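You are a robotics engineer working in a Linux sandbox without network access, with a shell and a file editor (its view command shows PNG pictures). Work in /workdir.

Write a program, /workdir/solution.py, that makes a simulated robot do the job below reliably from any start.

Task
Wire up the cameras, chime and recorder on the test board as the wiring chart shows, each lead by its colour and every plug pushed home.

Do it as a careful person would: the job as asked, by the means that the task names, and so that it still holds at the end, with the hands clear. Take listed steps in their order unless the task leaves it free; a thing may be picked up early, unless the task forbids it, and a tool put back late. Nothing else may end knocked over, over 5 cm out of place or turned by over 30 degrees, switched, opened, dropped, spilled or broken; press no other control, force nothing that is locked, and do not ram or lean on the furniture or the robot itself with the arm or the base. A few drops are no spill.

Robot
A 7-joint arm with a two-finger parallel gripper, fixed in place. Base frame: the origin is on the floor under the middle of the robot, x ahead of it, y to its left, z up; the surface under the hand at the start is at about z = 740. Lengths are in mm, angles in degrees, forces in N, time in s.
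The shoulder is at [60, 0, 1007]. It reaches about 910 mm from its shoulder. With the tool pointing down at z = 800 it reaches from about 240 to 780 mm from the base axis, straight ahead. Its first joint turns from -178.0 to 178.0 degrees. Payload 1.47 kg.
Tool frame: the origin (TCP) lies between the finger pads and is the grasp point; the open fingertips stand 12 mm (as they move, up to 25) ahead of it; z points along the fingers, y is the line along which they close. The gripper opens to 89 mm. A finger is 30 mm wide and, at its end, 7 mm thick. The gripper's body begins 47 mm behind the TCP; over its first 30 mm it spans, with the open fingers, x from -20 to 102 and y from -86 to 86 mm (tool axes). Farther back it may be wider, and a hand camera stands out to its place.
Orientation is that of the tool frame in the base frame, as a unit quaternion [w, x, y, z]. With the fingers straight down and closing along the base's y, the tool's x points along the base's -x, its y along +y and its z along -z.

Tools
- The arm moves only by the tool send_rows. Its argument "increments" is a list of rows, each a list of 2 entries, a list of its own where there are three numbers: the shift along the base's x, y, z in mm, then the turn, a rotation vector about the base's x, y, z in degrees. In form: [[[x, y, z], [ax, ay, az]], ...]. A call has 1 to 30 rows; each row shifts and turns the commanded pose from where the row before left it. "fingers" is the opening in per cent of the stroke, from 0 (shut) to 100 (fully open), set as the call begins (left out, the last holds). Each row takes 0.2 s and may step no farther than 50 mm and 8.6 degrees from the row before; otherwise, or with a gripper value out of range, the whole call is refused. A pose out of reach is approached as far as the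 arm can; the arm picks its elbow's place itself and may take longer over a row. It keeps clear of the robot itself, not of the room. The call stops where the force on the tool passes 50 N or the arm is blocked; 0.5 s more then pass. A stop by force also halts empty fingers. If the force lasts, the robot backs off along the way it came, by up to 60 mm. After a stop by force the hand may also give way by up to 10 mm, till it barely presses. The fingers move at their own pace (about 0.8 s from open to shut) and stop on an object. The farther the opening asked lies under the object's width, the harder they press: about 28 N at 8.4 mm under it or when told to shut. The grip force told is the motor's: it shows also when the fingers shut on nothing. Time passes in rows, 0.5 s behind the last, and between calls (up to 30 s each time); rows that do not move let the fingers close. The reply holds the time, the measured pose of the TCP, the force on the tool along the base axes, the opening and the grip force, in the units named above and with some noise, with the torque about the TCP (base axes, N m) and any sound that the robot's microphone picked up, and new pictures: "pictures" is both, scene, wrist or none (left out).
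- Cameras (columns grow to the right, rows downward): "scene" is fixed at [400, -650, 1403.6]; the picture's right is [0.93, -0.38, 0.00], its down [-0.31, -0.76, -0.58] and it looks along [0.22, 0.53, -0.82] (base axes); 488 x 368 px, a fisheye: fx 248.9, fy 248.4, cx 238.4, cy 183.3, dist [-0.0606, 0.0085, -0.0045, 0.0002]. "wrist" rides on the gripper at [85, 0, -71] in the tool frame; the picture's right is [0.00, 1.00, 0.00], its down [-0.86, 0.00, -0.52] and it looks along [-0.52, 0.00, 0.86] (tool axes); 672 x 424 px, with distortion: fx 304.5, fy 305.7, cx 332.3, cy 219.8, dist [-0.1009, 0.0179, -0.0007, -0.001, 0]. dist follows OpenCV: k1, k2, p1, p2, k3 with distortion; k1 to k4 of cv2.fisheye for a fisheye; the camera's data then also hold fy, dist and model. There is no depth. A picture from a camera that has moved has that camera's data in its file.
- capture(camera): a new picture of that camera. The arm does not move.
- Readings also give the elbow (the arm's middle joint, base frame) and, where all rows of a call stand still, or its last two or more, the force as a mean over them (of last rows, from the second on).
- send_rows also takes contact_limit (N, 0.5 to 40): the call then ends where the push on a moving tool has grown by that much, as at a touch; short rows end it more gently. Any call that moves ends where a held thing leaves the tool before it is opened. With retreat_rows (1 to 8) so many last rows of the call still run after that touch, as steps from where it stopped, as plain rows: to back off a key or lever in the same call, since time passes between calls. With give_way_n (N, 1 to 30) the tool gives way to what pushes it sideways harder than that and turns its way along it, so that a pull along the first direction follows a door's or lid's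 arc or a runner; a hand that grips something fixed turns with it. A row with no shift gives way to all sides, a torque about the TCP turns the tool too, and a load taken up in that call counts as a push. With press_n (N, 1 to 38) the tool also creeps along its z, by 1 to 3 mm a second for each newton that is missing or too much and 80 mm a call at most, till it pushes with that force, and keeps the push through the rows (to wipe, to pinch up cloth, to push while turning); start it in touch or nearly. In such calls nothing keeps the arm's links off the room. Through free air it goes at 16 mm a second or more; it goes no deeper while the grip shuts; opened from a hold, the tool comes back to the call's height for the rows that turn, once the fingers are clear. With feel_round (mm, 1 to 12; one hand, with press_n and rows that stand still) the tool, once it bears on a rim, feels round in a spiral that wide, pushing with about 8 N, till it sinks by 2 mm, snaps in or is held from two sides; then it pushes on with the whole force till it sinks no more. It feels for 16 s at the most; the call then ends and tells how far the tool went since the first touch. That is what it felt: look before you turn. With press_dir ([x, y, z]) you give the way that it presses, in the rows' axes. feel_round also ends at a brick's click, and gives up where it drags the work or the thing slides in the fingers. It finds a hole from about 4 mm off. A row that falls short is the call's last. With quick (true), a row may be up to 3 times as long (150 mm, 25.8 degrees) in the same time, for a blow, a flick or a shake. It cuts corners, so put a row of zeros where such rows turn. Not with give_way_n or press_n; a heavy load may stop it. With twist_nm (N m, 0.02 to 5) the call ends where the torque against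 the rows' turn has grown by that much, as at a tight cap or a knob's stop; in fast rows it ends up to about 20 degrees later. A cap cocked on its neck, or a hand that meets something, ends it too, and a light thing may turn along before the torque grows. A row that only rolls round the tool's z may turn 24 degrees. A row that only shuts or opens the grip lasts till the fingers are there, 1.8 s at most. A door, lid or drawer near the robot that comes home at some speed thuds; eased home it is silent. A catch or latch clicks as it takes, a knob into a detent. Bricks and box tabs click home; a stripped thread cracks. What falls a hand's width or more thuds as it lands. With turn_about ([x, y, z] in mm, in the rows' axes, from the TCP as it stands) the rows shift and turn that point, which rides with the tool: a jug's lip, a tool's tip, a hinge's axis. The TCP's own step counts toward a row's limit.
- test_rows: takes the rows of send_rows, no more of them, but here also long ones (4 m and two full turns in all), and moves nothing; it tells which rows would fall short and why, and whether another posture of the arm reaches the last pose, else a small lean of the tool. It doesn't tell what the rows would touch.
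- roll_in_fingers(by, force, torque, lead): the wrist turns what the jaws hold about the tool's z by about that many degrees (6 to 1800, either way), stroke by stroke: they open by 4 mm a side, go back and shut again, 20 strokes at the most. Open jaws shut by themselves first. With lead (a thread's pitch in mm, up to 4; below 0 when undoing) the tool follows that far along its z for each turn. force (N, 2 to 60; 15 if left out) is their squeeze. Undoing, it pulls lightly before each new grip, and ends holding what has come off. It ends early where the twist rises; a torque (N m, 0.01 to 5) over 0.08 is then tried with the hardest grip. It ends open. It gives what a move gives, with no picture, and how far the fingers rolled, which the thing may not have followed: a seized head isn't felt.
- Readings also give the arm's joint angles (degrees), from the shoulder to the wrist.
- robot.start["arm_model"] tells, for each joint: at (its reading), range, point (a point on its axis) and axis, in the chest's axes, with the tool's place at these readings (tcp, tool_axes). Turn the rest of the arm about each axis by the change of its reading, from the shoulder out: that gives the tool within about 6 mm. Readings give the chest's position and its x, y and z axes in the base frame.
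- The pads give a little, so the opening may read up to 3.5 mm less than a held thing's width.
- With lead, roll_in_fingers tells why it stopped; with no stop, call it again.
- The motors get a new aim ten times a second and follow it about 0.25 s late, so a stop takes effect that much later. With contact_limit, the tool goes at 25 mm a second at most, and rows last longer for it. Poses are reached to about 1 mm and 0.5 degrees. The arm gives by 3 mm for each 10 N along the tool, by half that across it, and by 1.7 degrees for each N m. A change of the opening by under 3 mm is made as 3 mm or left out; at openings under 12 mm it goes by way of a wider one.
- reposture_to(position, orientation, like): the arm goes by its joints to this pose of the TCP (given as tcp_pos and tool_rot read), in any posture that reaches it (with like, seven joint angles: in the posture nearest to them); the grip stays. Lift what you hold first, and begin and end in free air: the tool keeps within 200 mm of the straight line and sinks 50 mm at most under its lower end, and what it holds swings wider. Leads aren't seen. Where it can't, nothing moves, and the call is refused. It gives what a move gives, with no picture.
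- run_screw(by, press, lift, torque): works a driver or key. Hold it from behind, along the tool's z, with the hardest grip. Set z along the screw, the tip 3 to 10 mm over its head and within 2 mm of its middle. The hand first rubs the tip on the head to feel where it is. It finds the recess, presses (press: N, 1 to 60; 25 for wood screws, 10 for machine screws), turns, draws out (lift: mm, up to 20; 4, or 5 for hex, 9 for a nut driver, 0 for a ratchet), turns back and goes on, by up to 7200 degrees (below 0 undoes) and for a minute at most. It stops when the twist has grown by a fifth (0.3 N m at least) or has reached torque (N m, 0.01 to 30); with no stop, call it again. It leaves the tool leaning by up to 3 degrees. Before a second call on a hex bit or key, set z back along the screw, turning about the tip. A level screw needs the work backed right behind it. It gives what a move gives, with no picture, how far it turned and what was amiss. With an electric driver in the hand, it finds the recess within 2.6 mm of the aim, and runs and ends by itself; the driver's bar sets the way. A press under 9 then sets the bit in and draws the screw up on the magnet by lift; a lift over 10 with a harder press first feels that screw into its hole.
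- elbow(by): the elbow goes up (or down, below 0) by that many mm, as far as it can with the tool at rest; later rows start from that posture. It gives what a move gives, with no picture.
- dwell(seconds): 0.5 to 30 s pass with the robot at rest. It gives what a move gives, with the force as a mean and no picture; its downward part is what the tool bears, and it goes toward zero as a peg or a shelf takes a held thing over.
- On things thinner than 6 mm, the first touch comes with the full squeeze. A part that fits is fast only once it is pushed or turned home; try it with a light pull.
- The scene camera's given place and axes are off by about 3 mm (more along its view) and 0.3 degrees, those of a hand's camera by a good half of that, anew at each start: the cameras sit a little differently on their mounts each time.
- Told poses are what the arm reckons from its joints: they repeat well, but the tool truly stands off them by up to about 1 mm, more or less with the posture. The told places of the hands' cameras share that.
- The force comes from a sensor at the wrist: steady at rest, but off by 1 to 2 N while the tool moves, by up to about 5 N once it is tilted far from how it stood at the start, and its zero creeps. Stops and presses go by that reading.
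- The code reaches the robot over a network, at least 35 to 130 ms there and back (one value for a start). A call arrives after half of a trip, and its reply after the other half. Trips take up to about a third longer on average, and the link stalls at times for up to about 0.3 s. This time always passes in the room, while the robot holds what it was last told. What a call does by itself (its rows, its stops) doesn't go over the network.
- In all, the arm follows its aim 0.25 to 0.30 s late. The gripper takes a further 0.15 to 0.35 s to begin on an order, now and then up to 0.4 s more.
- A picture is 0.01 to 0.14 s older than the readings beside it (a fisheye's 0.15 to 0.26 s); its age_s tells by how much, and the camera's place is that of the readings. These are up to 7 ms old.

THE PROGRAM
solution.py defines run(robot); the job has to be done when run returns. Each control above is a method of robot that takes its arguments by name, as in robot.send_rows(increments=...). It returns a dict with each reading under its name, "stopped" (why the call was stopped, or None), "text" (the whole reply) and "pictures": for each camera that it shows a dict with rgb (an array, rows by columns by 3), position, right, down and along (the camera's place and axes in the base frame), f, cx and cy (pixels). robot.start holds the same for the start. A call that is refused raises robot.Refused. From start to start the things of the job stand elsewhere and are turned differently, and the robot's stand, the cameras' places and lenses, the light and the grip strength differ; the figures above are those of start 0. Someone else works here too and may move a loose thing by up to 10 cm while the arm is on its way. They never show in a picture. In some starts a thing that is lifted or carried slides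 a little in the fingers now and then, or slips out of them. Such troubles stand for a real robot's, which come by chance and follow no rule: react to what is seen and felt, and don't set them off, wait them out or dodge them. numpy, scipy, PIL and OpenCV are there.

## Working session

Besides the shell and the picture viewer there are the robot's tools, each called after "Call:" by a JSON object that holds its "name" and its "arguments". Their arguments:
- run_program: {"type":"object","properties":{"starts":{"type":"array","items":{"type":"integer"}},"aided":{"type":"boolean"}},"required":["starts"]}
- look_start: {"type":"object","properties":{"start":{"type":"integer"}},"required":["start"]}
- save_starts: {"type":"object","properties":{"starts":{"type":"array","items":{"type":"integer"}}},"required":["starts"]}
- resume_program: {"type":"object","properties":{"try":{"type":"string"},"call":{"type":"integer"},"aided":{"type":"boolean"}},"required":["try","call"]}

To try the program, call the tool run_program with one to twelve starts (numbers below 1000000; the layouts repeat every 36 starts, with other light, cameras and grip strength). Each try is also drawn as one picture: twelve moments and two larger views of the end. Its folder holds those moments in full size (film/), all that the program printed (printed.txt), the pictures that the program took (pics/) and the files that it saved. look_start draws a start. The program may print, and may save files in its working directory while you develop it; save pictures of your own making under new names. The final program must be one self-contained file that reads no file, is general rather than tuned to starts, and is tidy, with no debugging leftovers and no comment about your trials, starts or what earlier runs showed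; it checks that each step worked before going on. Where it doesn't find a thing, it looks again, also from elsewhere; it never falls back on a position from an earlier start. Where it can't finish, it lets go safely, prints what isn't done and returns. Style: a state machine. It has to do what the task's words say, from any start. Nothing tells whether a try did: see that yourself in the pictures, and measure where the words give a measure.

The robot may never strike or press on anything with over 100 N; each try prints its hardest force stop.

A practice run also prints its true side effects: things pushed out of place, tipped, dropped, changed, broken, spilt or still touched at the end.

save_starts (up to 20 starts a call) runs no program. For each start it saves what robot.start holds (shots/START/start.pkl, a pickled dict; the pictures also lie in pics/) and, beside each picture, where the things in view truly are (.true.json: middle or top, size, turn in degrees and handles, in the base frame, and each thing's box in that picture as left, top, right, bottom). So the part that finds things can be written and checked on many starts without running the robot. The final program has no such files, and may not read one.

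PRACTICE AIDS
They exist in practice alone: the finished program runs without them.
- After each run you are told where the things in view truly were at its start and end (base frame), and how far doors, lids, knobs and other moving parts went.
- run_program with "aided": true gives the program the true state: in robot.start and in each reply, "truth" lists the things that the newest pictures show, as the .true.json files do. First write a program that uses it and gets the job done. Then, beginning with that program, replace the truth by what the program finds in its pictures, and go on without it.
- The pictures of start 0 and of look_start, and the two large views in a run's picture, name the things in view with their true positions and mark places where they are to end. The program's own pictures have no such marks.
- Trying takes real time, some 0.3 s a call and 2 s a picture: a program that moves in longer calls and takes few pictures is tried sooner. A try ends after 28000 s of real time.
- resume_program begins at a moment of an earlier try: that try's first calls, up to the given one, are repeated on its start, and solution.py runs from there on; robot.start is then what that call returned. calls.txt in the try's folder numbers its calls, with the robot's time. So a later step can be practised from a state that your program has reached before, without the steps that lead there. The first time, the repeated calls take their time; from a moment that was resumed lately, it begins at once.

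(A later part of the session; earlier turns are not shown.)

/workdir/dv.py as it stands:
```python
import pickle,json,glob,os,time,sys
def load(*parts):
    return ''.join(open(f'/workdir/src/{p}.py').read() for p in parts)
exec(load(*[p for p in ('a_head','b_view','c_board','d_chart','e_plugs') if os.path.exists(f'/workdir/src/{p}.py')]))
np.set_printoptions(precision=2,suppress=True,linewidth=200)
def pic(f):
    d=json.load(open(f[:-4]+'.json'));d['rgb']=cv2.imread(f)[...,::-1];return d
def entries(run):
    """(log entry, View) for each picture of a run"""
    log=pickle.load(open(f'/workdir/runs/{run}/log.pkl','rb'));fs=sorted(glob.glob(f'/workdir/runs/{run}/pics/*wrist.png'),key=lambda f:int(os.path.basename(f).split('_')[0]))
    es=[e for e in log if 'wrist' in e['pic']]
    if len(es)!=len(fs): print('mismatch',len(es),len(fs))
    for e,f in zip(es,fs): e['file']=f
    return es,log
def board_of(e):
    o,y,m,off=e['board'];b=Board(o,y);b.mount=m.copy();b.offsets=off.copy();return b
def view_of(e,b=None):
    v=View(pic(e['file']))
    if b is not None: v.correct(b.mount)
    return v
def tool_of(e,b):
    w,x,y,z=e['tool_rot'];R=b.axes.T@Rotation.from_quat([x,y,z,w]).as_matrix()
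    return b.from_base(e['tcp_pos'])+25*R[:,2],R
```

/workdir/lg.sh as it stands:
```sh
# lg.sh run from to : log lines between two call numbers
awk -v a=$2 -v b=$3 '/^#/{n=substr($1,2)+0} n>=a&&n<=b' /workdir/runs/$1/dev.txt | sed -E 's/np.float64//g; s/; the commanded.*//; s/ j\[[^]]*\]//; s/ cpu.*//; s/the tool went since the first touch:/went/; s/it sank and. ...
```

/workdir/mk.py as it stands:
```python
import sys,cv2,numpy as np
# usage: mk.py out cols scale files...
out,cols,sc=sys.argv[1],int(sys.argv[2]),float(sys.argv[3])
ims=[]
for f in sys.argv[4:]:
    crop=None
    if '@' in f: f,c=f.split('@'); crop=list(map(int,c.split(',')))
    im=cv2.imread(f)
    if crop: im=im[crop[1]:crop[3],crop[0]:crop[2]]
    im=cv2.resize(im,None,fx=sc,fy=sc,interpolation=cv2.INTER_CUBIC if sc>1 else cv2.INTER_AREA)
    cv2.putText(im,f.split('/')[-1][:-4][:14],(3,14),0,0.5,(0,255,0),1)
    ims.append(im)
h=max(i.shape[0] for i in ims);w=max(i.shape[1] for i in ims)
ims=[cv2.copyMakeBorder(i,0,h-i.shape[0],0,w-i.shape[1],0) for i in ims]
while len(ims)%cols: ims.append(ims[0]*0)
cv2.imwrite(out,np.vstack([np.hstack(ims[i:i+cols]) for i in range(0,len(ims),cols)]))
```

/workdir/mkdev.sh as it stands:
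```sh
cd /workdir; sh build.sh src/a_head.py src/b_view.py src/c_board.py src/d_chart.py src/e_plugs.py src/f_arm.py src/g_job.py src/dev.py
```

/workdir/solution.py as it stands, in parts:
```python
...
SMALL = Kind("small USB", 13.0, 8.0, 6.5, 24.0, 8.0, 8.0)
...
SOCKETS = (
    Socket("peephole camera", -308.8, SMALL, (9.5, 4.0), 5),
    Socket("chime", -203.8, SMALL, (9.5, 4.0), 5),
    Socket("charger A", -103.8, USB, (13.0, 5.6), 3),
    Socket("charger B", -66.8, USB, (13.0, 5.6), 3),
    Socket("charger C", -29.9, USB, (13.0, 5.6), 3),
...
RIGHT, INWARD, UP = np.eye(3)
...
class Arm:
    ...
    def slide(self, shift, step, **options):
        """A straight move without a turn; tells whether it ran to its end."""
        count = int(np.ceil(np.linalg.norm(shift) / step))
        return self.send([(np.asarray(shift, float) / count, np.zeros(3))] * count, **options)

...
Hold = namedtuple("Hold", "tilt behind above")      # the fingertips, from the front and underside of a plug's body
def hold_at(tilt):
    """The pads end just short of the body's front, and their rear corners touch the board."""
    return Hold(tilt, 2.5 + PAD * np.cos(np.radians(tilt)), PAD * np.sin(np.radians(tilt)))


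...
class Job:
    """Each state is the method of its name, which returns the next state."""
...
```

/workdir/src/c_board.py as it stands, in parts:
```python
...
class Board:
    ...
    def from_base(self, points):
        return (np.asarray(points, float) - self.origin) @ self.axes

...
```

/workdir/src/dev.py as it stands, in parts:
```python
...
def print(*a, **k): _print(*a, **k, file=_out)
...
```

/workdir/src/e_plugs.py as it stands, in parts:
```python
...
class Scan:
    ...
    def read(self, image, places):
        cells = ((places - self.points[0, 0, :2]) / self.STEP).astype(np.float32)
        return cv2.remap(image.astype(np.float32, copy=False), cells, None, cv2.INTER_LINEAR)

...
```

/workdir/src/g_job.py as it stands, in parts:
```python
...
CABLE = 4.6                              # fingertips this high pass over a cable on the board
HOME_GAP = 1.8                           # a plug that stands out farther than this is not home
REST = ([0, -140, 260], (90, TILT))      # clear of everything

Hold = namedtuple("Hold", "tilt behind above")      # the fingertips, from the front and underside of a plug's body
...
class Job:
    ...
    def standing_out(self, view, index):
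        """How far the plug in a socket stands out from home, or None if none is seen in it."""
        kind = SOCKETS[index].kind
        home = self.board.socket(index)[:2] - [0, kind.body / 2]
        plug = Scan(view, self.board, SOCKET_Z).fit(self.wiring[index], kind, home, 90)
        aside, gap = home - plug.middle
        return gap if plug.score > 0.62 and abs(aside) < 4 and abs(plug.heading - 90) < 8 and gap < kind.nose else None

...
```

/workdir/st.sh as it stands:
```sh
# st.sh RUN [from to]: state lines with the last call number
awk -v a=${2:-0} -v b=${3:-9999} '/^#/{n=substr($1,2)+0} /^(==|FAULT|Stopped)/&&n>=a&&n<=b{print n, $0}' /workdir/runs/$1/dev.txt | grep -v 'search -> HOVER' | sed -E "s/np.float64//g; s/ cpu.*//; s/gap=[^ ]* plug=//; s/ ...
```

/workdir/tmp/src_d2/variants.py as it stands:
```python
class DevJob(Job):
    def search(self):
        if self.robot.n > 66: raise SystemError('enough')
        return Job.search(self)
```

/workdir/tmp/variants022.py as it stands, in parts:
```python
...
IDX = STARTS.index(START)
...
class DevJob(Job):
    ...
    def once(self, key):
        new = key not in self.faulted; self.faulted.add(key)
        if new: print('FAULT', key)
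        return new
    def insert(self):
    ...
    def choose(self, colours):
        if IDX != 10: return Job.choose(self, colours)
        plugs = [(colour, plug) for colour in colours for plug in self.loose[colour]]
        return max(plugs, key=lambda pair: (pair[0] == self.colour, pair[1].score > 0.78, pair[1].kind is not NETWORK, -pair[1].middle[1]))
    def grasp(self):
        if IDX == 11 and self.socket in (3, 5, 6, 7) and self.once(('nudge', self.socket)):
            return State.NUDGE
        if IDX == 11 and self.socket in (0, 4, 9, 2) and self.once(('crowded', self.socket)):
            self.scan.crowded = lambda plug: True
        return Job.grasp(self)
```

```bash
cd /workdir && cat src/e_plugs.py src/dev.py; cat sh.py
```

```text
# ---------------------------------------------------------------- the leads

Plug = namedtuple("Plug", "kind middle heading score")      # middle: of its body, as (u, v)


def outline(kind, step):
    """Points about a plug's body as (along, across), how far each is of the lead's colour, and
    how much each counts: the body's top may glare, and the bare nose mirrors whatever is near."""
    plan = grid(np.zeros(2), *np.eye(2), 33, kind.width / 2 + 5, step)
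    along, across = plan[..., 0], np.abs(plan[..., 1])
    half = kind.body / 2
    body = np.maximum(np.abs(along) - half, across - kind.width / 2)
    tail = np.maximum(along, across - np.where(along > -half - kind.boot, 3.0, 2.0))
    nose = (along > half + 1) & (along < half + kind.nose + 1) & (across < kind.nose_width / 2 + 1)
    return plan, ramp(np.minimum(body, tail), 0.7, -0.7), ~nose * np.where(body < -1.5, 0.3, 1.0)


def agreement(model, weight, correlate):
    """The weighted correlation of a model with a likeness; a faint likeness scores low."""
    weight = weight / weight.sum()
    model = model - (model * weight).sum()
    spread = np.maximum(correlate(weight, 2) - correlate(weight, 1) ** 2, 0) + 0.1 ** 2
    return correlate(model * weight, 1) / np.sqrt(spread * (model ** 2 * weight).sum())


class Scan:
    """A picture laid flat on a level plane before the sockets, as likeness to each lead's colour."""

    STEP = 0.5

    def __init__(self, view, board, z):
        self.points = grid(np.array([0.0, -108.0, z]), RIGHT, INWARD, 416, 132, self.STEP)
        colours, self.seen = view.sample(board.to_base(self.points))
        blank = ~self.seen | (self.points[..., 1] > 1.0)
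        if not blank.all():
            colours[blank] = np.median(colours[~blank], axis=0)
        wood = cv2.medianBlur(colours[::4, ::4].astype(np.uint8), 25)
        wood = cv2.resize(wood, self.seen.shape[::-1]).astype(np.float32)
        red, green, blue = np.moveaxis(np.log((colours + 10) / (wood + 10)), -1, 0)
        grey = np.minimum(ramp(blue - red, 0.05, 0.3), ramp(blue - red, 0.9, 0.65))
        dark_line = cv2.morphologyEx(np.minimum(np.maximum(red, blue), 0), cv2.MORPH_BLACKHAT, disc(17))
        self.likeness = {
            "red": ramp(red - green, 0.1, 0.6),
            "yellow": ramp(1.5 * green - 0.5 * red - blue, 0.03, 0.25),
            "blue": ramp(blue - red, 0.45, 0.9),
            "white": np.minimum(grey, ramp(red, -0.2, 0.0)),
            "black": np.maximum(np.minimum(grey, ramp(green, -0.1, -0.5)), ramp(dark_line, 0.25, 0.55)),
        }
        for likeness in self.likeness.values():
            likeness[blank] = 0
            likeness[self.glare(likeness)] = 1

    def glare(self, likeness):
        """Small patches with a lead's colour all round them: plugs' tops that mirror the light."""
        _, labels, stats, _ = cv2.connectedComponentsWithStats((likeness < 0.6).astype(np.uint8), connectivity=4)
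        small = stats[:, cv2.CC_STAT_AREA] * self.STEP ** 2 < USB.body * USB.width
        return small[labels] & (labels > 0)

    def read(self, image, places):
        cells = ((places - self.points[0, 0, :2]) / self.STEP).astype(np.float32)
        return cv2.remap(image.astype(np.float32, copy=False), cells, None, cv2.INTER_LINEAR)

    def fit(self, colour, kind, middle, heading):
        """The plug of this colour and kind that best fits near a guess."""
        plan, model, weight = outline(kind, self.STEP)
        if colour not in ("black", "white"):
            weight = np.maximum(weight, 0.5)

        def score(pose):
            found = self.read(self.likeness[colour], pose[:2] + plan @ about_z(pose[2])[:2, :2].T)
            return agreement(model, weight, lambda kernel, power: (kernel * found ** power).sum())

        guess = np.append(middle, heading)
        best = minimize(lambda pose: -score(pose), guess, method="Nelder-Mead", options={
            "initial_simplex": guess + np.vstack([np.zeros(3), np.diag([2, 2, 5])]), "xatol": 0.1, "fatol": 1e-3})
        return Plug(kind, best.x[:2], nearest_turn(best.x[2], 90), -best.fun)

    def plugs(self, colour, kinds):
        """The plugs of a lead that are in view, the clearest first."""
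        step, headings = 1.5, np.arange(0, 360, 10)
        places = self.points[::3, ::3, :2]
        likeness = cv2.blur(self.likeness[colour], (3, 3))[::3, ::3]
        plan, model, weight = outline(SMALL, self.STEP)
        square = grid(np.zeros(2), *np.eye(2), 36, 36, step)
        scores = []
        for heading in headings:
            cells = ((square @ about_z(heading)[:2, :2] - plan[0, 0]) / self.STEP).astype(np.float32)
            turned = (cv2.remap(part, cells, None, cv2.INTER_LINEAR) for part in (model, weight))
            scores.append(agreement(*turned, lambda kernel, power: cv2.filter2D(
                likeness ** power, -1, kernel, borderType=cv2.BORDER_CONSTANT)))
        best, found = np.max(scores, axis=0), []
        for _ in range(4):
            _, top, _, (i, j) = cv2.minMaxLoc(best)
            if top < 0.45:
                break
            heading = headings[np.argmax([score[j, i] for score in scores])]
            best[np.linalg.norm(places - places[j, i], axis=-1) < 14] = 0
            plug = max((self.fit(colour, kind, places[j, i], heading + turn) for kind in kinds for turn in (0, 180)),
                       key=lambda fitted: fitted.score)
            if plug.score > 0.6 and all(np.linalg.norm(plug.middle - other.middle) > 10 for other in found):
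                found.append(plug)
        return sorted(found, key=lambda fitted: -fitted.score)

    def shows(self, plug):
        """Whether all of a plug is in view."""
        plan = outline(plug.kind, 3.0)[0]
        return self.read(self.seen, plug.middle + plan @ about_z(plug.heading)[:2, :2].T).mean() > 0.9

    def clutter(self):
        """Where some lead lies; thin lines and specks don't count."""
        marks = [cv2.erode((likeness > 0.8).astype(np.uint8), disc(3)) for likeness in self.likeness.values()]
        return np.max(marks, axis=0)

    def crowded(self, plug):
        """Whether a lead lies where the fingers would come down beside a plug."""
        plan = grid(np.array([plug.kind.body / 2 - 2.5 - PAD, 0.0]), *np.eye(2), PAD + 1, 22, self.STEP)
        beside = np.abs(plan[..., 1]) > plug.kind.width / 2 + 3
        clutter = self.read(self.clutter(), plug.middle + plan @ about_z(plug.heading)[:2, :2].T)
        return clutter[beside].sum() * self.STEP ** 2 > 20

    def clear_spot(self, plug):
        """A place near a plug with room round it, well away from the devices and the board's edge."""
        places = self.points[..., :2]
        along, across = np.moveaxis((places - plug.middle) @ about_z(plug.heading)[:2, :2], -1, 0)
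        own = (np.abs(along) < 45) & (np.abs(across) < plug.kind.width / 2 + 3)
        room = cv2.distanceTransform(((self.clutter() == 0) | own).astype(np.uint8), cv2.DIST_L2, 3) * self.STEP
        cost = 0.08 * np.hypot(along, across) - np.minimum(room, 28) + 10 * ~self.seen
        u, v = np.moveaxis(places, -1, 0)
        cost[(np.abs(u) > 340) | (v < -195) | (v > -75 - 45 * way(plug.heading)[1])] = np.inf
        return places[np.unravel_index(cost.argmin(), cost.shape)]




# ======== DEV ========
import pickle, sys
np.set_printoptions(precision=2, suppress=True, linewidth=200)
_out = open('dev.txt', 'w', buffering=1); _print = print
def print(*a, **k): _print(*a, **k, file=_out)
class Spy:
    def __init__(s, robot):
        s.rb, s.start, s.Refused, s.log, s.n, s.job = robot, robot.start, robot.Refused, [], 0, None
        s.note('start', robot.start, {})
    def note(s, name, r, kw):
        f = sys._getframe(2); tag = []
        while f and f.f_code.co_name != 'run':
            if f.f_code.co_name not in ('send', 'move', 'slide', 'call', 'fingers', 'view'): tag.append(f'{f.f_code.co_name}:{f.f_lineno}')
            f = f.f_back
        e = {k: v for k, v in r.items() if k not in ('pictures', 'arm_model')}
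        e.update(n=s.n, call=name, tag=tag, kw={k: v for k, v in kw.items() if k != 'increments'}, pic=list((r.get('pictures') or {})))
        if s.job is not None and getattr(s.job, 'arm', None):
            b = s.job.arm.board; e['board'] = (b.origin.copy(), b.yaw, b.mount.copy(), b.offsets.copy())
            e['lead'] = (s.job.colour, s.job.socket)
            if 'tcp_pos' in r:
                w, x, y, z = r['tool_rot']; R = b.axes.T @ Rotation.from_quat([x, y, z, w]).as_matrix()
                h, ro, p = Rotation.from_matrix(R @ np.diag([1., -1, -1])).as_euler('ZXY', degrees=True)
                extra = [l.replace('the force on the tool changed by as much as was asked','LIM').replace('stopped in ','')[:110] for l in r['text'].split('\n') if l and not l.startswith(('time', 'tcp_pos', 'tool_rot', 'wrist_', 'gripper_w', 'grip_f', 'joint', 'elbow', 'chest', 'mean', 'pictur'))]
                print(f"#{s.n} t{r['time']:.0f} {tag[0] if tag else ''} F{np.round(b.from_base(r['tcp_pos']) + 25 * R[:, 2], 1).tolist()} A{np.round([h % 360, -p, ro], 1).tolist()} w{r['gripper_width']} f{np.round(b.axes.T @ r['wrist_force']).astype(int).tolist()} j{np.round(r['joint angles']).astype(int).tolist()}{' PIC' if e['pic'] else ''}", *extra)
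        s.log.append(e); s.n += 1
        if e['pic']: s.dump()
    def dump(s): pickle.dump(s.log, open('log.pkl', 'wb'))
    def __getattr__(s, name):
        def call(**kw):
            r = getattr(s.rb, name)(**kw); s.note(name, r, kw); return r
        return call
import os, time, traceback
START = int(os.getcwd().split('start')[-1].split('/')[0].split('_')[0]) if 'start' in os.getcwd() else 0
class DevJob(Job):
    pass
try: exec(open('/workdir/src/variants.py').read())
except FileNotFoundError: pass
def _wrap(name):
    inner = getattr(DevJob, name)
    def f(self):
        t = time.process_time(); nxt = inner(self)
        print(f"== {name} -> {nxt.name} {self.colour} s{self.socket} gap={None if self.gap is None else round(self.gap,1)} plug={self.plug and (self.plug.kind.name, self.plug.middle.round(1).tolist(), round(self.plug.heading,1), round(self.plug.score,2))} tilt={self.hold and self.hold.tilt} cpu{time.process_time()-t:.1f}")
        self.trace.append(name)
        return nxt
    setattr(DevJob, name, f)
for _s in State:
    if _s is not State.DONE: _wrap(_s.name.lower())
def run(robot):
    spy = Spy(robot); job = DevJob(spy); spy.job = job; job.trace = []
    try: job.run()
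    except Exception: print(traceback.format_exc()); _print(traceback.format_exc()[-300:])
    finally:
        spy.dump(); c = Counter(job.trace)
        _print('wired', len(job.wired), {k: c[k] for k in ('find_board', 'hover', 'grasp', 'lay_down', 'reseat', 'resight', 'recover', 'nudge') if c[k]}, 'unwind', sum(e['call'] == 'reposture_to' for e in spy.log), 'short', sum('out of reach' in e['text'] for e in spy.log if e['call'] == 'send_rows'))
"""sh.py RUN n n n ... : montage of the wrist pictures of these call numbers"""
import sys,subprocess
from dv import *
run=sys.argv[1];es,log=entries(run);d={e['n']:e['file'] for e in es}
cols=int(os.environ.get('C',2));sc=os.environ.get('S','1');crop=os.environ.get('X','')
subprocess.run(['python','mk.py','tmp/a.png',str(cols),sc]+[d[int(n)]+(('@'+crop) if crop else '') for n in sys.argv[2:]])
```

```bash
cd /workdir && ls runs | tail -20; sh st.sh 028_start408 1 400 | grep -E "check|reseat|inspect"; C=2 S=2 X=230,20,440,190 python sh.py 028_start408 126 144 167 182
```

```text
026_start403
026_start408
026_start413
026_start416
026_start418
026_start420
027_start25
027_start304
028_start24
028_start25
028_start302
028_start304
028_start305
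028_start35
028_start403
028_start408
028_start416
028_start418
028_start422
028_start423
57 check -> SEARCH black s3 USB, [-329.6, -83.8], 183.4, 0.94 t3
78 check -> SEARCH black s0 small USB, [-316.6, -122.6], 185.2, 0.94 t5
94 check -> SEARCH red s4 USB, [-80.3, -117.1], 180.8, 0.96 t3
110 check -> SEARCH red s5 round, [-80.3, -157.7], 179.2, 0.96 t3
126 check -> RESEAT white s2 USB, [-328.4, -164.2], 183.0, 0.93 t3
142 reseat -> CHECK white s2 USB, [-328.4, -164.2], 183.0, 0.93 t3
144 check -> SEARCH white s2 USB, [-328.4, -164.2], 183.0, 0.93 t3
167 check -> RESEAT white s1 small USB, [-296.5, -202.9], 169.5, 0.93 t5
180 reseat -> CHECK white s1 small USB, [-296.5, -202.9], 169.5, 0.93 t5
182 check -> RESEAT white s1 small USB, [-296.5, -202.9], 169.5, 0.93 t5
195 reseat -> CHECK white s1 small USB, [-296.5, -202.9], 169.5, 0.93 t5
197 check -> SEARCH white s1 small USB, [-296.5, -202.9], 169.5, 0.93 t5
213 check -> SEARCH blue s6 network, [168.3, -76.3], 180.1, 0.95 t3
231 check -> SEARCH blue s9 network, [147.9, -119.6], 152.9, 0.95 t12
247 check -> SEARCH yellow s7 network, [169.2, -156.3], 180.3, 0.92 t3
270 check -> SEARCH yellow s8 network, [127.5, -209.8], 187.6, 0.92 t12
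274 inspect -> FINISH yellow s8 network, [127.5, -209.8], 187.6, 0.92 t12
```

View /workdir/tmp/a.png

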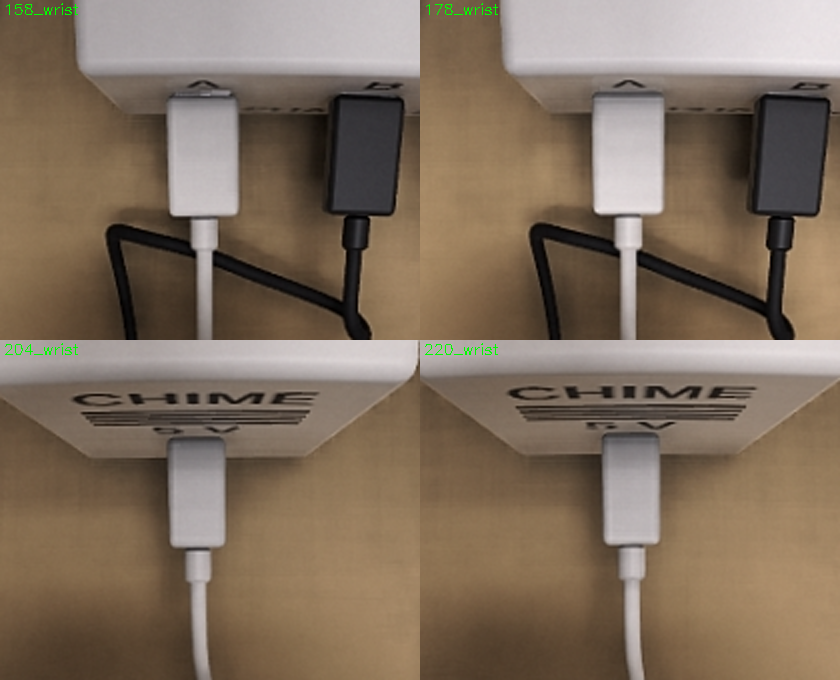

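```bash
cd /workdir && cat tr.py; sh lg.sh 028_start408 112 146 | cut -c1-200; cat t24.py
```

```text
"""tr.py RUN 'name' : truth of a plug along a run"""
import sys
from dv import *
log=pickle.load(open(f'runs/{sys.argv[1]}/log.pkl','rb'));last=None
for e in log:
    if e['pic'] and 'board' in e and e['n']>31:
        b=board_of(e);r=[(b.from_base(t['centre']).round(0).tolist(),round(t['yaw']-b.yaw),t.get('tilt')) for t in e.get('truth') or [] if sys.argv[2] in t['name']]
        if r and r!=last: print(e['n'],e['tag'][0],e['lead'],r);last=r
#113 t282 grasp:921 F[-323.9, -164.2, 54.9] A[182.9, 3.2, 0.1] w27.6 f[0, 0, 0]
#114 t285 grasp:922 F[-324.0, -163.4, 15.5] A[182.8, 3.1, 0.1] w27.6 f[0, 0, 0]
#115 t287 grasp:923 F[-324.2, -163.9, 0.6] A[182.9, 3.1, -0.0] w27.6 f[0, 0, 0] row 10: LIM
#116 t289 grasp:935 F[-324.2, -163.9, 0.8] A[182.9, 3.1, -0.0] w16.0 f[0, 0, 0]
#117 t290 grasp:938 F[-323.6, -164.2, 45.6] A[182.9, 2.7, 0.0] w16.0 f[0, 0, 0]
== grasp -> INSERT white s2 gap=0.1 plug=('USB', [-328.4, -164.2], (183.0), (0.93)) tilt=3
#118 t294 insert:1004 F[-103.7, -99.9, 44.3] A[89.9, 3.0, 0.3] w16.0 f[0, 0, 0]
#119 t297 insert:1008 F[-103.2, -30.3, 33.9] A[90.1, 2.9, 0.2] w16.0 f[0, 0, 0]
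#120 t299 press:578 F[-103.4, -22.5, 34.4] A[90.1, 2.7, 0.1] w16.0 f[1, -8, 4]
#121 t301 press:578 F[-103.6, -17.9, 34.2] A[90.2, 3.1, -0.2] w16.0 f[0, -8, 3] heard: snap
#122 t302 press:578 F[-103.5, -17.9, 34.3] A[90.3, 3.0, -0.0] w16.0 f[-1, -4, -1]
#123 t304 press:578 F[-103.6, -17.9, 34.2] A[90.3, 3.2, -0.1] w16.0 f[-1, -3, -2]
#124 t305 let_go:718 F[-103.5, -17.2, 35.4] A[90.3, 3.2, -0.1] w28.0 f[0, 0, 0]
== insert -> CHECK white s2 gap=0.1 plug=('USB', [-328.4, -164.2], (183.0), (0.93)) tilt=3
#125 t307 check:1038 F[-103.1, -20.9, 76.9] A[90.2, 3.5, 0.0] w28.0 f[0, 0, 0]
#126 t308 check:1040 F[-103.2, -85.7, 74.9] A[89.7, 12.2, 0.2] w28.0 f[0, 0, 0] PIC
== check -> RESEAT white s2 gap=1.8 plug=('USB', [-328.4, -164.2], (183.0), (0.93)) tilt=3
#128 t310 reseat:1060 F[-103.8, -18.9, 68.9] A[89.9, 3.0, 0.0] w28.0 f[0, 0, 0]
#129 t312 reseat:1061 F[-103.8, -19.2, 33.5] A[89.9, 3.0, 0.0] w28.0 f[0, 0, 0]
#130 t313 reseat:1062 F[-103.9, -19.2, 33.9] A[89.9, 3.0, 0.0] w16.0 f[0, 0, 0]
#131 t315 press:578 F[-103.8, -18.4, 34.1] A[89.9, 2.6, -0.1] w16.0 f[1, -8, 3]
#132 t317 press:578 F[-103.9, -18.3, 34.1] A[90.0, 2.5, -0.0] w16.0 f[1, -17, 6]
#133 t318 press:578 F[-103.8, -18.3, 34.0] A[90.2, 2.7, -0.3] w16.0 f[1, -18, 5]
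#134 t320 press:578 F[-103.7, -18.3, 34.2] A[90.2, 2.2, -0.3] w16.0 f[1, -24, 5]
#135 t322 press:578 F[-103.8, -18.0, 32.5] A[90.2, 6.8, -0.2] w16.0 f[1, -22, 3]
#136 t323 press:578 F[-103.8, -18.4, 35.5] A[90.3, -0.6, -0.1] w16.0 f[0, -23, 2]
#137 t325 press:578 F[-103.9, -18.0, 34.2] A[90.2, 2.6, 0.0] w16.0 f[1, -26, 4]
#138 t326 press:578 F[-103.7, -17.6, 31.2] A[90.3, 10.7, -0.1] w16.0 f[0, -23, 1]
#139 t329 press:578 F[-103.8, -18.4, 36.9] A[90.1, -4.3, 0.1] w16.0 f[0, -22, -1]
#140 t330 press:578 F[-103.9, -18.6, 36.8] A[90.1, -4.0, 0.3] w16.0 f[-3, 0, -10]
#141 t332 press:578 F[-103.7, -18.7, 37.2] A[90.1, -4.8, 0.0] w16.0 f[-2, -2, -9]
#142 t334 let_go:718 F[-103.7, -18.7, 37.1] A[90.1, -4.8, 0.0] w28.0 f[0, 0, 0]
== reseat -> CHECK white s2 gap=1.8 plug=('USB', [-328.4, -164.2], (183.0), (0.93)) tilt=3
#143 t335 check:1038 F[-102.2, -21.1, 83.4] A[90.1, -4.3, -0.2] w28.0 f[0, 0, 0]
#144 t337 check:1040 F[-104.2, -85.6, 74.9] A[89.9, 12.0, 0.4] w28.0 f[0, 0, 0] PIC
== check -> SEARCH white s2 gap=1.7 plug=('USB', [-328.4, -164.2], (183.0), (0.93)) tilt=3
#145 t341 sweep:833 F[-266.9, -124.5, 169.8] A[179.8, 12.2, 0.1] w28.0 f[0, 0, 0] PIC
#146 t345 sweep:833 F[-137.0, -125.4, 169.6] A[179.8, 12.2, 0.1] w28.0 f[0, 0, 0] PIC
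from t18 import *
COL='black white white black red red blue yellow yellow blue'.split()
def job(run):
    es,log=entries(run);out=[]
    for i,e in enumerate(es):
        if not e.get('lead') or e['gripper_width']<20: continue
        b=board_of(e);tip,R=tool_of(e,b)
        if not 70<tip[2]<80: continue
        v=view_of(e,b);S=Scan(v,b,SOCKET_Z);cam=b.from_base(v.place);T=plugs_of(e,b)
        for si,so in enumerate(SOCKETS):
            if abs(so.u-cam[0])>72: continue
            k=so.kind;t=[q for c,kk,q,h,_ in T if c==COL[si] and kk is k and abs(q[0]-so.u)<6 and q[2]>25]
            p=S.fit(COL[si],k,[so.u,-k.body/2],90)
            g=(-(t[0][1]+(k.boot-k.nose)/2+k.body/2)) if t else None
            out.append((si,abs(so.u-cam[0])>10,g,p.score,p.middle[0]-b.socket(si)[0],-(p.middle[1]+k.body/2),p.heading-90,e['file']))
    return out
if __name__=='__main__':
    from multiprocessing import Pool
    R=sum(Pool(2).map(job,sys.argv[1:] or RUNS),[])
    for si in range(10):
      for ob in (0,1):
        A=np.array([r[2:7] for r in R if r[0]==si and r[1]==ob and r[2] is not None])
        N=[round(r[3],2) for r in R if r[0]==si and r[1]==ob and r[2] is None]
        if len(A): print(si,ob,len(A),'truegap',np.percentile(A[:,0],[0,50,100]),'score',np.percentile(A[:,1],[0,50]),'du',np.abs(A[:,2]).max().round(1),'gap',np.percentile(A[:,3],[0,50,100]),'h',np.abs(A[:,4]).max().round(1),'empty',max(N) if N else '')
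        elif N: print(si,ob,'empty',max(N))
```

```bash
cd /workdir && python - <<'E'
from dv import *
log=pickle.load(open('runs/028_start408/log.pkl','rb'))
for e in log:
    if e['n'] in (57,94,126,144,167,182,197,272,273,274):
        b=board_of(e)
        print(e['n'],[(t['name'][:28],b.from_base(t['centre']).round(1).tolist(),round(t['yaw']-b.yaw,1),t.get('tilt')) for t in e.get('truth') or [] if 'plug' in t['name'] and b.from_base(t['centre'])[2]>25])
E
C=2 S=6 X=300,45,365,90 python sh.py 028_start408 126 144
```

```text
57 [('black usb plug', [-66.5, -12.7, 38.1], 0.0, 90)]
94 [('black usb plug', [-66.5, -12.7, 38.1], -1.0, 90), ('black small usb plug', [-308.4, -11.4, 38.1], 0.0, 90), ('red usb plug', [-29.1, -12.0, 38.1], 0.0, 90)]
126 [('black usb plug', [-66.5, -12.7, 38.1], -1.0, 90), ('black small usb plug', [-308.4, -11.4, 38.1], 0.0, 90), ('white usb plug', [-103.3, -12.7, 38.1], 0.0, 90), ('red usb plug', [-29.8, -11.3, 38.1], 0.0, 90), ('red round plug', [51.5, -12.0, 38.1], 0.0, 90)]
144 [('black usb plug', [-67.2, -12.0, 38.1], -2.0, 90), ('black small usb plug', [-308.4, -11.4, 38.1], 0.0, 90), ('white usb plug', [-104.0, -12.0, 39.1], 0.0, 86), ('red usb plug', [-29.8, -11.3, 38.1], 0.0, 90), ('red round plug', [51.5, -12.0, 38.1], 0.0, 90)]
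167 [('black usb plug', [-67.2, -12.0, 38.1], -2.0, 90), ('black small usb plug', [-308.4, -11.4, 38.1], 0.0, 90), ('white usb plug', [-104.0, -12.0, 39.1], 0.0, 87), ('white small usb plug', [-203.0, -12.1, 38.1], 0.0, 90), ('red usb plug', [-29.1, -12.0, 38.1], 0.0, 90), ('red round plug', [51.5, -12.0, 38.1], 0.0, 90)]
182 [('black usb plug', [-67.2, -12.0, 38.1], -2.0, 90), ('black small usb plug', [-308.4, -11.4, 38.1], 0.0, 90), ('white usb plug', [-104.0, -12.0, 39.1], 0.0, 88), ('white small usb plug', [-203.0, -12.1, 39.1], 0.0, 88), ('red usb plug', [-29.1, -12.0, 38.1], 0.0, 90), ('red round plug', [51.5, -12.0, 38.1], 0.0, 91)]
197 [('black usb plug', [-67.2, -12.0, 38.1], -3.0, 90), ('black small usb plug', [-308.4, -11.4, 38.1], 0.0, 90), ('white usb plug', [-104.0, -12.0, 38.1], 0.0, 88), ('white small usb plug', [-203.0, -12.1, 39.1], 0.0, 87), ('red usb plug', [-29.1, -12.0, 38.1], 0.0, 90), ('red round plug', [51.5, -12.0, 38.1], -1.0, 91)]
272 [('black usb plug', [-67.2, -12.0, 38.1], -3.0, 90), ('black small usb plug', [-307.7, -12.1, 38.1], 0.0, 91), ('white usb plug', [-104.0, -12.0, 38.1], -1.0, 90), ('white small usb plug', [-203.0, -12.1, 38.1], 1.0, 91), ('red usb plug', [-29.1, -12.0, 38.1], 0.0, 90), ('red round plug', [51.5, -12.0, 38.1], -1.0, 91), ('blue network plug', [99.6, -9.1, 38.1], 0.0, 91), ('blue network plug', [323.8, -8.4, 38.1], 0.0, 90), ('yellow network plug', [143.5, -9.1, 38.1], 0.0, 90), ('yellow network plug', [234.0, -9.1, 38.1], 0.0, 90)]
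273 [('black usb plug', [-67.2, -12.0, 38.1], -3.0, 90), ('black small usb plug', [-307.7, -12.1, 38.1], 0.0, 91), ('white usb plug', [-104.0, -12.0, 38.1], -1.0, 90), ('white small usb plug', [-203.0, -12.1, 38.1], 1.0, 91), ('red usb plug', [-29.1, -12.0, 38.1], 0.0, 90), ('red round plug', [51.5, -12.0, 38.1], -1.0, 91), ('blue network plug', [99.6, -9.1, 38.1], 0.0, 91), ('blue network plug', [323.8, -8.4, 38.1], 0.0, 90), ('yellow network plug', [143.5, -9.1, 38.1], 0.0, 90), ('yellow network plug', [234.0, -9.1, 38.1], 0.0, 90)]
274 [('black usb plug', [-67.2, -12.0, 38.1], -3.0, 90), ('black small usb plug', [-307.7, -12.1, 38.1], 0.0, 91), ('white usb plug', [-104.0, -12.0, 38.1], -1.0, 90), ('white small usb plug', [-203.0, -12.1, 38.1], 1.0, 91), ('red usb plug', [-29.1, -12.0, 38.1], 0.0, 90), ('red round plug', [51.5, -12.0, 38.1], -1.0, 91), ('blue network plug', [99.6, -9.1, 38.1], 0.0, 91), ('blue network plug', [323.8, -8.4, 38.1], 0.0, 90), ('yellow network plug', [143.5, -9.1, 38.1], 0.0, 90), ('yellow network plug', [234.0, -9.1, 38.1], 0.0, 90)]
```

View /workdir/tmp/a.png

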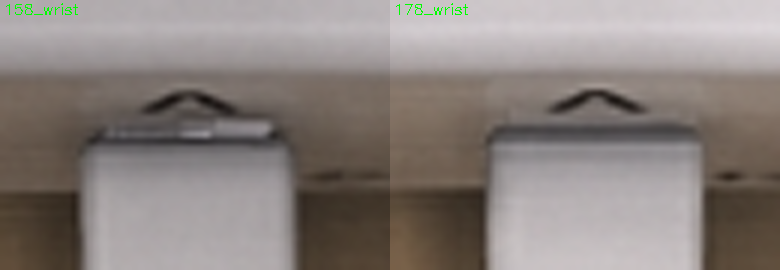

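```bash
cd /workdir && ls runs | cut -d_ -f1 | uniq -c | tail -12; time python t24.py $(ls runs | grep -E '^(028|027|021|020|019)_')
```

```text
     12 017
     12 018
      1 019
      1 020
     12 021
     12 022
     12 023
     12 024
      1 025
     12 026
      2 027
     12 028multiprocessing.pool.RemoteTraceback: 
"""
Traceback (most recent call last):
  File "/workdir/t24.py", line 6, in job
    if not e.get('lead') or e['gripper_width']<20: continue
                            ~^^^^^^^^^^^^^^^^^
KeyError: 'gripper_width'
"""

The above exception was the direct cause of the following exception:

Traceback (most recent call last):
  File "/workdir/t24.py", line 19, in <module>
    R=sum(Pool(2).map(job,sys.argv[1:] or RUNS),[])
          ~~~~~~~~~~~^^^^^^^^^^^^^^^^^^^^^^^^^^
KeyError: 'gripper_width'

real	1m30.032s
user	2m44.669s
sys	0m4.499s
```

```bash
cd /workdir && sed -i "s/e\['gripper_width'\]<20/e.get('gripper_width',0)<20/" t24.py && time python t24.py $(ls runs | grep -E '^(028|021)_')
```

```text
0 0 24 truegap [-1.61 -0.39  0.82] score [0.87 0.91] du 1.3 gap [-1.25 -0.99 -0.76] h 1.8 empty 
0 1 24 truegap [-1.61 -0.28  0.82] score [0.86 0.9 ] du 0.9 gap [-1.21 -0.95 -0.48] h 1.8 empty 0.36
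1 0 26 truegap [-1.52 -0.54  0.76] score [0.88 0.92] du 0.9 gap [-0.28  0.76  2.75] h 0.7 empty 
1 1 24 truegap [-1.52 -0.52  0.76] score [0.86 0.91] du 2.2 gap [-0.53  0.2   1.25] h 2.2 empty 0.46
2 0 25 truegap [-0.67 -0.31  1.2 ] score [0.93 0.94] du 0.8 gap [-0.21  0.76  1.78] h 0.7 empty 
2 1 24 truegap [-0.67 -0.3   1.2 ] score [0.91 0.93] du 2.0 gap [-0.07  0.35  1.36] h 3.5 empty 0.47
3 0 24 truegap [-1.2  -0.3   0.39] score [0.86 0.91] du 0.7 gap [-1.29 -1.22 -0.32] h 0.5 empty 
3 1 73 truegap [-1.2  -0.3   0.42] score [0.66 0.82] du 1.4 gap [-1.44 -1.   -0.25] h 2.7 empty 0.32
4 0 24 truegap [-1.23 -0.31  0.4 ] score [0.94 0.95] du 1.0 gap [-1.18 -0.51  0.66] h 0.5 empty 
4 1 28 truegap [-1.23 -0.34  0.81] score [0.93 0.95] du 1.7 gap [-1.12 -0.61  0.35] h 3.9 empty 0.02
5 0 24 truegap [-1.35 -0.5   0.55] score [0.96 0.96] du 0.8 gap [-1.11 -0.85  0.64] h 0.6 empty 
5 1 48 truegap [-1.35 -0.41  0.55] score [0.94 0.96] du 1.2 gap [-1.11 -0.61  0.56] h 0.5 empty 0.0
6 0 24 truegap [-1.53 -0.16  0.74] score [0.95 0.96] du 1.1 gap [-1.21 -0.77  0.17] h 0.7 empty 0.01
6 1 48 truegap [-1.53 -0.16  0.74] score [0.93 0.94] du 1.7 gap [-1.24 -0.85  0.22] h 2.9 empty 0.0
7 0 24 truegap [-1.59 -0.31  0.63] score [0.93 0.94] du 1.1 gap [-1.17 -0.74  1.12] h 0.6 empty 
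7 1 24 truegap [-1.59 -0.29  0.63] score [0.92 0.92] du 1.3 gap [-1.13 -0.72  0.74] h 0.9 empty 0.37
8 0 23 truegap [-1.03 -0.4   0.8 ] score [0.92 0.93] du 0.9 gap [-0.84 -0.74 -0.15] h 0.8 empty 
8 1 23 truegap [-1.03 -0.4   0.8 ] score [0.86 0.87] du 1.3 gap [-0.97 -0.71 -0.24] h 1.5 empty 0.34
9 0 24 truegap [-1.88 -0.44  0.32] score [0.85 0.86] du 0.8 gap [-1.24 -0.79  0.26] h 1.2 empty 
9 1 24 truegap [-1.88 -0.44  0.53] score [0.84 0.86] du 1.7 gap [-1.22 -1.01 -0.45] h 2.1 empty 0.0
real	1m17.118s
user	2m25.186s
sys	0m4.140s
```

```bash
cd /workdir && python - <<'E'
import re
p='src/g_job.py';s=open(p).read()
s=s.replace("""        aside, gap = home - plug.middle
        return gap""","""        aside, gap = home - plug.middle - [0, WHITE_FADE * (self.wiring[index] == "white")]
        return gap""")
s=s.replace("""HOME_GAP = 1.8                           # a plug that stands out farther than this is not home
""","""HOME_GAP = 1.8                           # a plug that stands out farther than this is not home
WHITE_FADE = 1.5                         # a white plug seems so much farther out: its front is in shade
""")
open(p,'w').write(s)
E
grep -n WHITE_FADE src/g_job.py; cat tmp/variants022.py; echo ------; cat tmp/variants023.py; cat mkdev.sh mkfin.sh
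```

```text
33:WHITE_FADE = 1.5                         # a white plug seems so much farther out: its front is in shade
410:        aside, gap = home - plug.middle - [0, WHITE_FADE * (self.wiring[index] == "white")]
STARTS = [0, 2, 4, 22, 3, 10, 16, 32, 35, 25, 24, 17]
IDX = STARTS.index(START)
DROPS = {0: (0.5, {3, 0, 4, 5, 2}), 1: (0.5, {1, 6, 9, 7, 8}), 2: (0.0, set(range(10))), 3: (1.0, {3, 5, 6, 9}),
         4: (1.0, {0, 4, 2, 7, 8}), 5: (2.0, {3, 5, 9, 1}), 6: (2.0, {0, 4, 6, 8, 7})}
print('VARIANT', IDX); _print('variant', IDX)
class DevJob(Job):
    faulted = set()
    def once(self, key):
        new = key not in self.faulted; self.faulted.add(key)
        if new: print('FAULT', key)
        return new
    def insert(self):
        arm, s = self.arm, self.socket
        if IDX in DROPS and s in DROPS[IDX][1] and self.once(('drop', s)):
            f = DROPS[IDX][0]; seat = self.seat(self.hold); angles = np.array([90, self.hold.tilt])
            way_point = np.array([seat[0], -100, seat[2] + 10]); g = min(f, 1)
            if f: arm.move((arm.tip + g * (way_point - arm.tip), arm.angles[:2] + g * (angles - arm.angles[:2])), step=25)
            if f > 1: arm.move((seat - (SOCKETS[s].kind.nose + 6) * INWARD, angles), step=10)
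            arm.send([STILL] * 4, fingers=OPEN, look=True)
            raise Blocked('injected drop')
        if IDX == 7 and s in (3, 0, 6, 4, 5, 9) and self.once(('height', s)):
            self.hold = self.hold._replace(above=self.hold.above + {3: 3, 0: 3, 6: 6, 4: -3, 5: -6, 9: -3}[s])
        if IDX == 7 and s in (2, 7) and self.once(('along', s)):
            self.hold = self.hold._replace(behind=self.hold.behind + {2: -6, 7: 6}[s])
        if IDX == 8 and len(self.wired) == 7 and self.once('board2'):
            self.board.origin = self.board.to_base([-30, 10, 0])
        return Job.insert(self)
    def search(self):
        if IDX == 8 and len(self.wired) == 4 and self.once('board1'):
            self.board.origin = self.board.to_base([40, 25, 0])
        return Job.search(self)
    def push(self, feel):
        if IDX == 9 and self.socket in (3, 0, 5, 6, 9) and self.once(('short', self.socket)):
            self.arm.slide(8 * INWARD if SOCKETS[self.socket].kind is not SMALL else 6.5 * INWARD, 1, contact_limit=10)
            return True
        return Job.push(self, feel)
    def choose(self, colours):
        if IDX != 10: return Job.choose(self, colours)
        plugs = [(colour, plug) for colour in colours for plug in self.loose[colour]]
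        return max(plugs, key=lambda pair: (pair[0] == self.colour, pair[1].score > 0.78, pair[1].kind is not NETWORK, -pair[1].middle[1]))
    def grasp(self):
        if IDX == 11 and self.socket in (3, 5, 6, 7) and self.once(('nudge', self.socket)):
            return State.NUDGE
        if IDX == 11 and self.socket in (0, 4, 9, 2) and self.once(('crowded', self.socket)):
            self.scan.crowded = lambda plug: True
        return Job.grasp(self)
------
STARTS = [290, 292, 304, 320, 300, 301, 302, 303, 305, 306, 307, 308]
IDX = STARTS.index(START); STRAT = IDX % 4
print('VARIANT', IDX, 'strat', STRAT); _print('strat', STRAT)
class DevJob(Job):
    faulted = set()
    def once(self, key):
        new = key not in self.faulted; self.faulted.add(key)
        return new
    def best_hold(self):
        self.nominal = Job.best_hold(self)
        self.pitch = 0
        if self.once(('pitch', self.socket)):
            self.pitch = [8, -8, 5, -5, -11, 11][(self.socket + IDX // 4 * 2 + IDX) % 6]
        print('PITCH', self.socket, self.pitch)
        return hold_at(self.nominal.tilt - self.pitch) if self.pitch < 0 else hold_at(max(self.nominal.tilt - self.pitch, 3))
    def insert(self):
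        if self.pitch:
            k = SOCKETS[self.socket].kind; h = self.hold
            lever = h.behind + k.nose
            self.hold = Hold(h.tilt + self.pitch, h.behind, h.above - lever * np.sin(np.radians(self.pitch)))
        return Job.insert(self)
    def push(self, feel):
        arm, nose = self.arm, SOCKETS[self.socket].kind.nose
        ahead, rim, unloaded = self.hold.behind + nose, self.seat(self.hold)[1] - nose, arm.force
        steps = []
        def press(force, rock=0, gain=GIVE, yaw=0):
            shift = np.clip(gain * (arm.force - unloaded) * [1, 0, 1], -2.5, 2.5)
            turn = (self.hold.tilt + rock - arm.angles[1]) * RIGHT + yaw * UP
            n = 3 if rock else 2
            arm.press(force, ahead, [(shift / n, turn / n)] * n + [STILL] * 3)
            steps.append((force, rock, round(arm.tip[1] - rim - nose, 1)))
        arm.heard = ""
        snapped = lambda: "snap" in arm.heard
        arm.send([STILL], look=True)
        if feel:
            arm.press(20, ahead, [STILL] * 3, feel_round=4)
        missed = False
        for force in (10, 16, 20, 23):
            missed = force > 16 and arm.tip[1] < rim + 1.0
            if snapped() or missed or not self.holding(): break
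            press(force, gain=0.55 if STRAT == 3 else GIVE)
        rock = 0
        if not snapped() and not missed:
            self.robot.capture(camera='wrist')
            if STRAT in (0, 3):
                for rock in (4, -4, 8, -8, 12, -12):
                    press(23, rock)
                    if snapped() or not self.holding(): break
            elif STRAT == 1:
                for force in (26, 30, 34, 37):
                    press(force)
                    if snapped() or not self.holding(): break
            elif arm.tip[1] > rim + 3.5:
                press(1); press(1)
                arm.fingers(int((SOCKETS[self.socket].kind.width + 7) / 0.89))
                self.hold = self.nominal
                tip = self.seat(self.hold); tip[1] = arm.tip[1]
                arm.move((tip, (90, self.hold.tilt)))
                arm.fingers(0); steps.append('regrip')
                arm.send([STILL], look=True)
                for force in (12, 18, 22, 26):
                    press(force)
                    if snapped() or not self.holding(): break
        print('RESULT', STRAT, 's', self.socket, 'pitch', self.pitch, 'tilt', self.hold.tilt, 'feel', feel, 'snap' if snapped() else 'missed' if missed else 'JAM', [tuple(float(v) for v in x) if x != 'regrip' else x for x in steps])
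        press(1, rock); press(1, rock)
        return snapped()
cd /workdir; sh build.sh src/a_head.py src/b_view.py src/c_board.py src/d_chart.py src/e_plugs.py src/f_arm.py src/g_job.py src/dev.py
cd /workdir; sh build.sh src/a_head.py src/b_view.py src/c_board.py src/d_chart.py src/e_plugs.py src/f_arm.py src/g_job.py src/h_run.py
```

```bash
cd /workdir && python - <<'E'
s=open('tmp/variants022.py').read()
s=s.replace("STARTS = [0, 2, 4, 22, 3, 10, 16, 32, 35, 25, 24, 17]","STARTS = [432, 434, 436, 435, 442, 464, 433, 437, 438, 440, 441, 443]")
a=s.index("    def choose(self");b=s.index("    def grasp(self")
s=s[:a]+'''    pitch = 0
    def best_hold(self, least, plug=None, socket=True):
        nominal = Job.best_hold(self, least, plug, socket)
        self.pitch = 0
        if IDX == 10 and plug and self.once(('pitch', self.socket)):
            self.pitch = -[8, 5, 5, 8, 11, 8, 11, 5, 5, 8][self.socket]
            return hold_at(nominal.tilt - self.pitch)
        return nominal
'''+s[b:]
s=s.replace("        return Job.insert(self)","""        if self.pitch:
            k = SOCKETS[s].kind; h = self.hold
            self.hold = Hold(h.tilt + self.pitch, h.behind, h.above - (h.behind + k.nose) * np.sin(np.radians(self.pitch)))
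        return Job.insert(self)""")
s=s.replace("""            self.arm.slide(8 * INWARD if SOCKETS[self.socket].kind is not SMALL else 6.5 * INWARD, 1, contact_limit=10)
            return True""","""            self.arm.slide(8 * INWARD if SOCKETS[self.socket].kind is not SMALL else 6.5 * INWARD, 1, contact_limit=10)
            return True""")
s=s.replace("in (3, 0, 5, 6, 9) and self.once(('short'","in (3, 0, 5, 6, 9, 1, 2) and self.once(('short'")
open('src/variants.py','w').write(s); open('tmp/variants029.py','w').write(s)
E
sh mkdev.sh; python -c "import ast;ast.parse(open('/workdir/src/variants.py').read());ast.parse(open('/workdir/solution.py').read())"; python -m pyflakes solution.py 2>&1 | head
```

```text
python3.13: No module named pyflakes
```

Call:
{"name": "run_program", "arguments": {"starts": [440,441], "aided": true}}

```text
start 440: the program ran to its end; ended at 1483 s after 580 calls; force stops 0; side effects: none; picture: runs/029_start440/film.png
truly, at the start (base frame, mm): black lead middle [195.0, 566.0, 750.0]; black usb plug middle [131.0, 663.0, 752.0], turned 43.0 degrees; black small usb plug middle [102.0, 635.0, 752.0], turned 43.0 degrees; white lead middle [137.0, 511.0, 750.0]; white usb plug middle [73.0, 608.0, 752.0], turned 43.0 degrees; white small usb plug middle [44.0, 580.0, 752.0], turned 43.0 degrees; red lead middle [338.0, 357.0, 750.0]; red usb plug middle [274.0, 454.0, 752.0], turned 43.0 degrees; red round plug middle [245.0, 427.0, 753.0], turned 43.0 degrees; blue lead middle [539.0, 204.0, 751.0]; blue network plug middle [473.0, 302.0, 754.0], turned 43.0 degrees; blue network plug middle [444.0, 275.0, 754.0], turned 43.0 degrees; yellow lead middle [481.0, 149.0, 751.0]; yellow network plug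 middle [415.0, 247.0, 754.0], turned 43.0 degrees; yellow network plug middle [386.0, 220.0, 754.0], turned 43.0 degrees; test board middle [371.0, 432.0, 799.0], turned -47.0 degrees
truly, at the end (base frame, mm): black lead middle [173.0, 561.0, 759.0]; black usb plug middle [203.0, 528.0, 756.0], turned -72.0 degrees; black small usb plug middle [193.0, 687.0, 786.0], turned -46.0 degrees; white lead middle [228.0, 496.0, 767.0]; white usb plug middle [338.0, 542.0, 786.0], turned -45.0 degrees; white small usb plug middle [267.0, 613.0, 786.0], turned -45.0 degrees; red lead middle [390.0, 378.0, 767.0]; red usb plug middle [391.0, 490.0, 786.0], turned -45.0 degrees; red round plug middle [448.0, 433.0, 786.0], turned -45.0 degrees; blue lead middle [463.0, 303.0, 759.0]; blue network plug middle [467.0, 399.0, 754.0], turned -49.0 degrees; blue network plug middle [484.0, 400.0, 786.0], turned -44.0 degrees; yellow lead middle [512.0, 254.0, 764.0]; yellow network plug middle [515.0, 370.0, 786.0], turned -45.0 degrees; yellow network plug middle [579.0, 306.0, 786.0], turned -45.0 degrees; test board middle [378.0, 433.0, 799.0], turned -45.0 degrees
variant 9
wired 8 {'find_board': 2, 'hover': 25, 'grasp': 19, 'lay_down': 5, 'reseat': 3, 'resight': 11, 'recover': 4} unwind 3 short 0

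start 441: the program ran to its end; ended at 588 s after 256 calls; force stops 0; side effects: none; picture: runs/029_start441/film.png
truly, at the start (base frame, mm): black lead middle [272.0, 490.0, 750.0]; white lead middle [213.0, 435.0, 750.0]; red lead middle [412.0, 279.0, 750.0]; red usb plug middle [349.0, 377.0, 752.0], turned 43.0 degrees; red round plug middle [320.0, 350.0, 753.0], turned 43.0 degrees; blue lead middle [611.0, 124.0, 751.0]; blue network plug middle [546.0, 223.0, 754.0], turned 43.0 degrees; blue network plug middle [517.0, 196.0, 754.0], turned 43.0 degrees; yellow lead middle [552.0, 69.0, 751.0]; yellow network plug middle [488.0, 168.0, 754.0], turned 43.0 degrees; yellow network plug middle [458.0, 141.0, 754.0], turned 43.0 degrees
truly, at the end (base frame, mm): black lead middle [328.0, 473.0, 769.0]; black usb plug middle [442.0, 439.0, 786.0], turned -46.0 degrees; black small usb plug middle [271.0, 609.0, 786.0], turned -43.0 degrees; white lead middle [305.0, 419.0, 766.0]; white usb plug middle [416.0, 465.0, 786.0], turned -46.0 degrees; white small usb plug middle [345.0, 535.0, 786.0], turned -44.0 degrees; red lead middle [475.0, 299.0, 767.0]; red usb plug middle [469.0, 411.0, 786.0], turned -41.0 degrees; red round plug middle [525.0, 355.0, 786.0], turned -46.0 degrees; blue lead middle [641.0, 196.0, 764.0]; blue network plug middle [561.0, 323.0, 786.0], turned -45.0 degrees; blue network plug middle [720.0, 165.0, 786.0], turned -45.0 degrees; yellow lead middle [605.0, 177.0, 766.0]; yellow network plug middle [593.0, 292.0, 786.0], turned -45.0 degrees; yellow network plug middle [656.0, 229.0, 786.0], turned -45.0 degrees; test board middle [455.0, 355.0, 799.0], turned -45.0 degrees
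truly, parts that move: light switch rocker turns from -7 (shut) to 7 (open) degrees: 7 at the start, 7 to 7 on the way, 7 at the end
variant 10
wired 10 {'find_board': 1, 'hover': 14, 'grasp': 10} unwind 3 short 0
```

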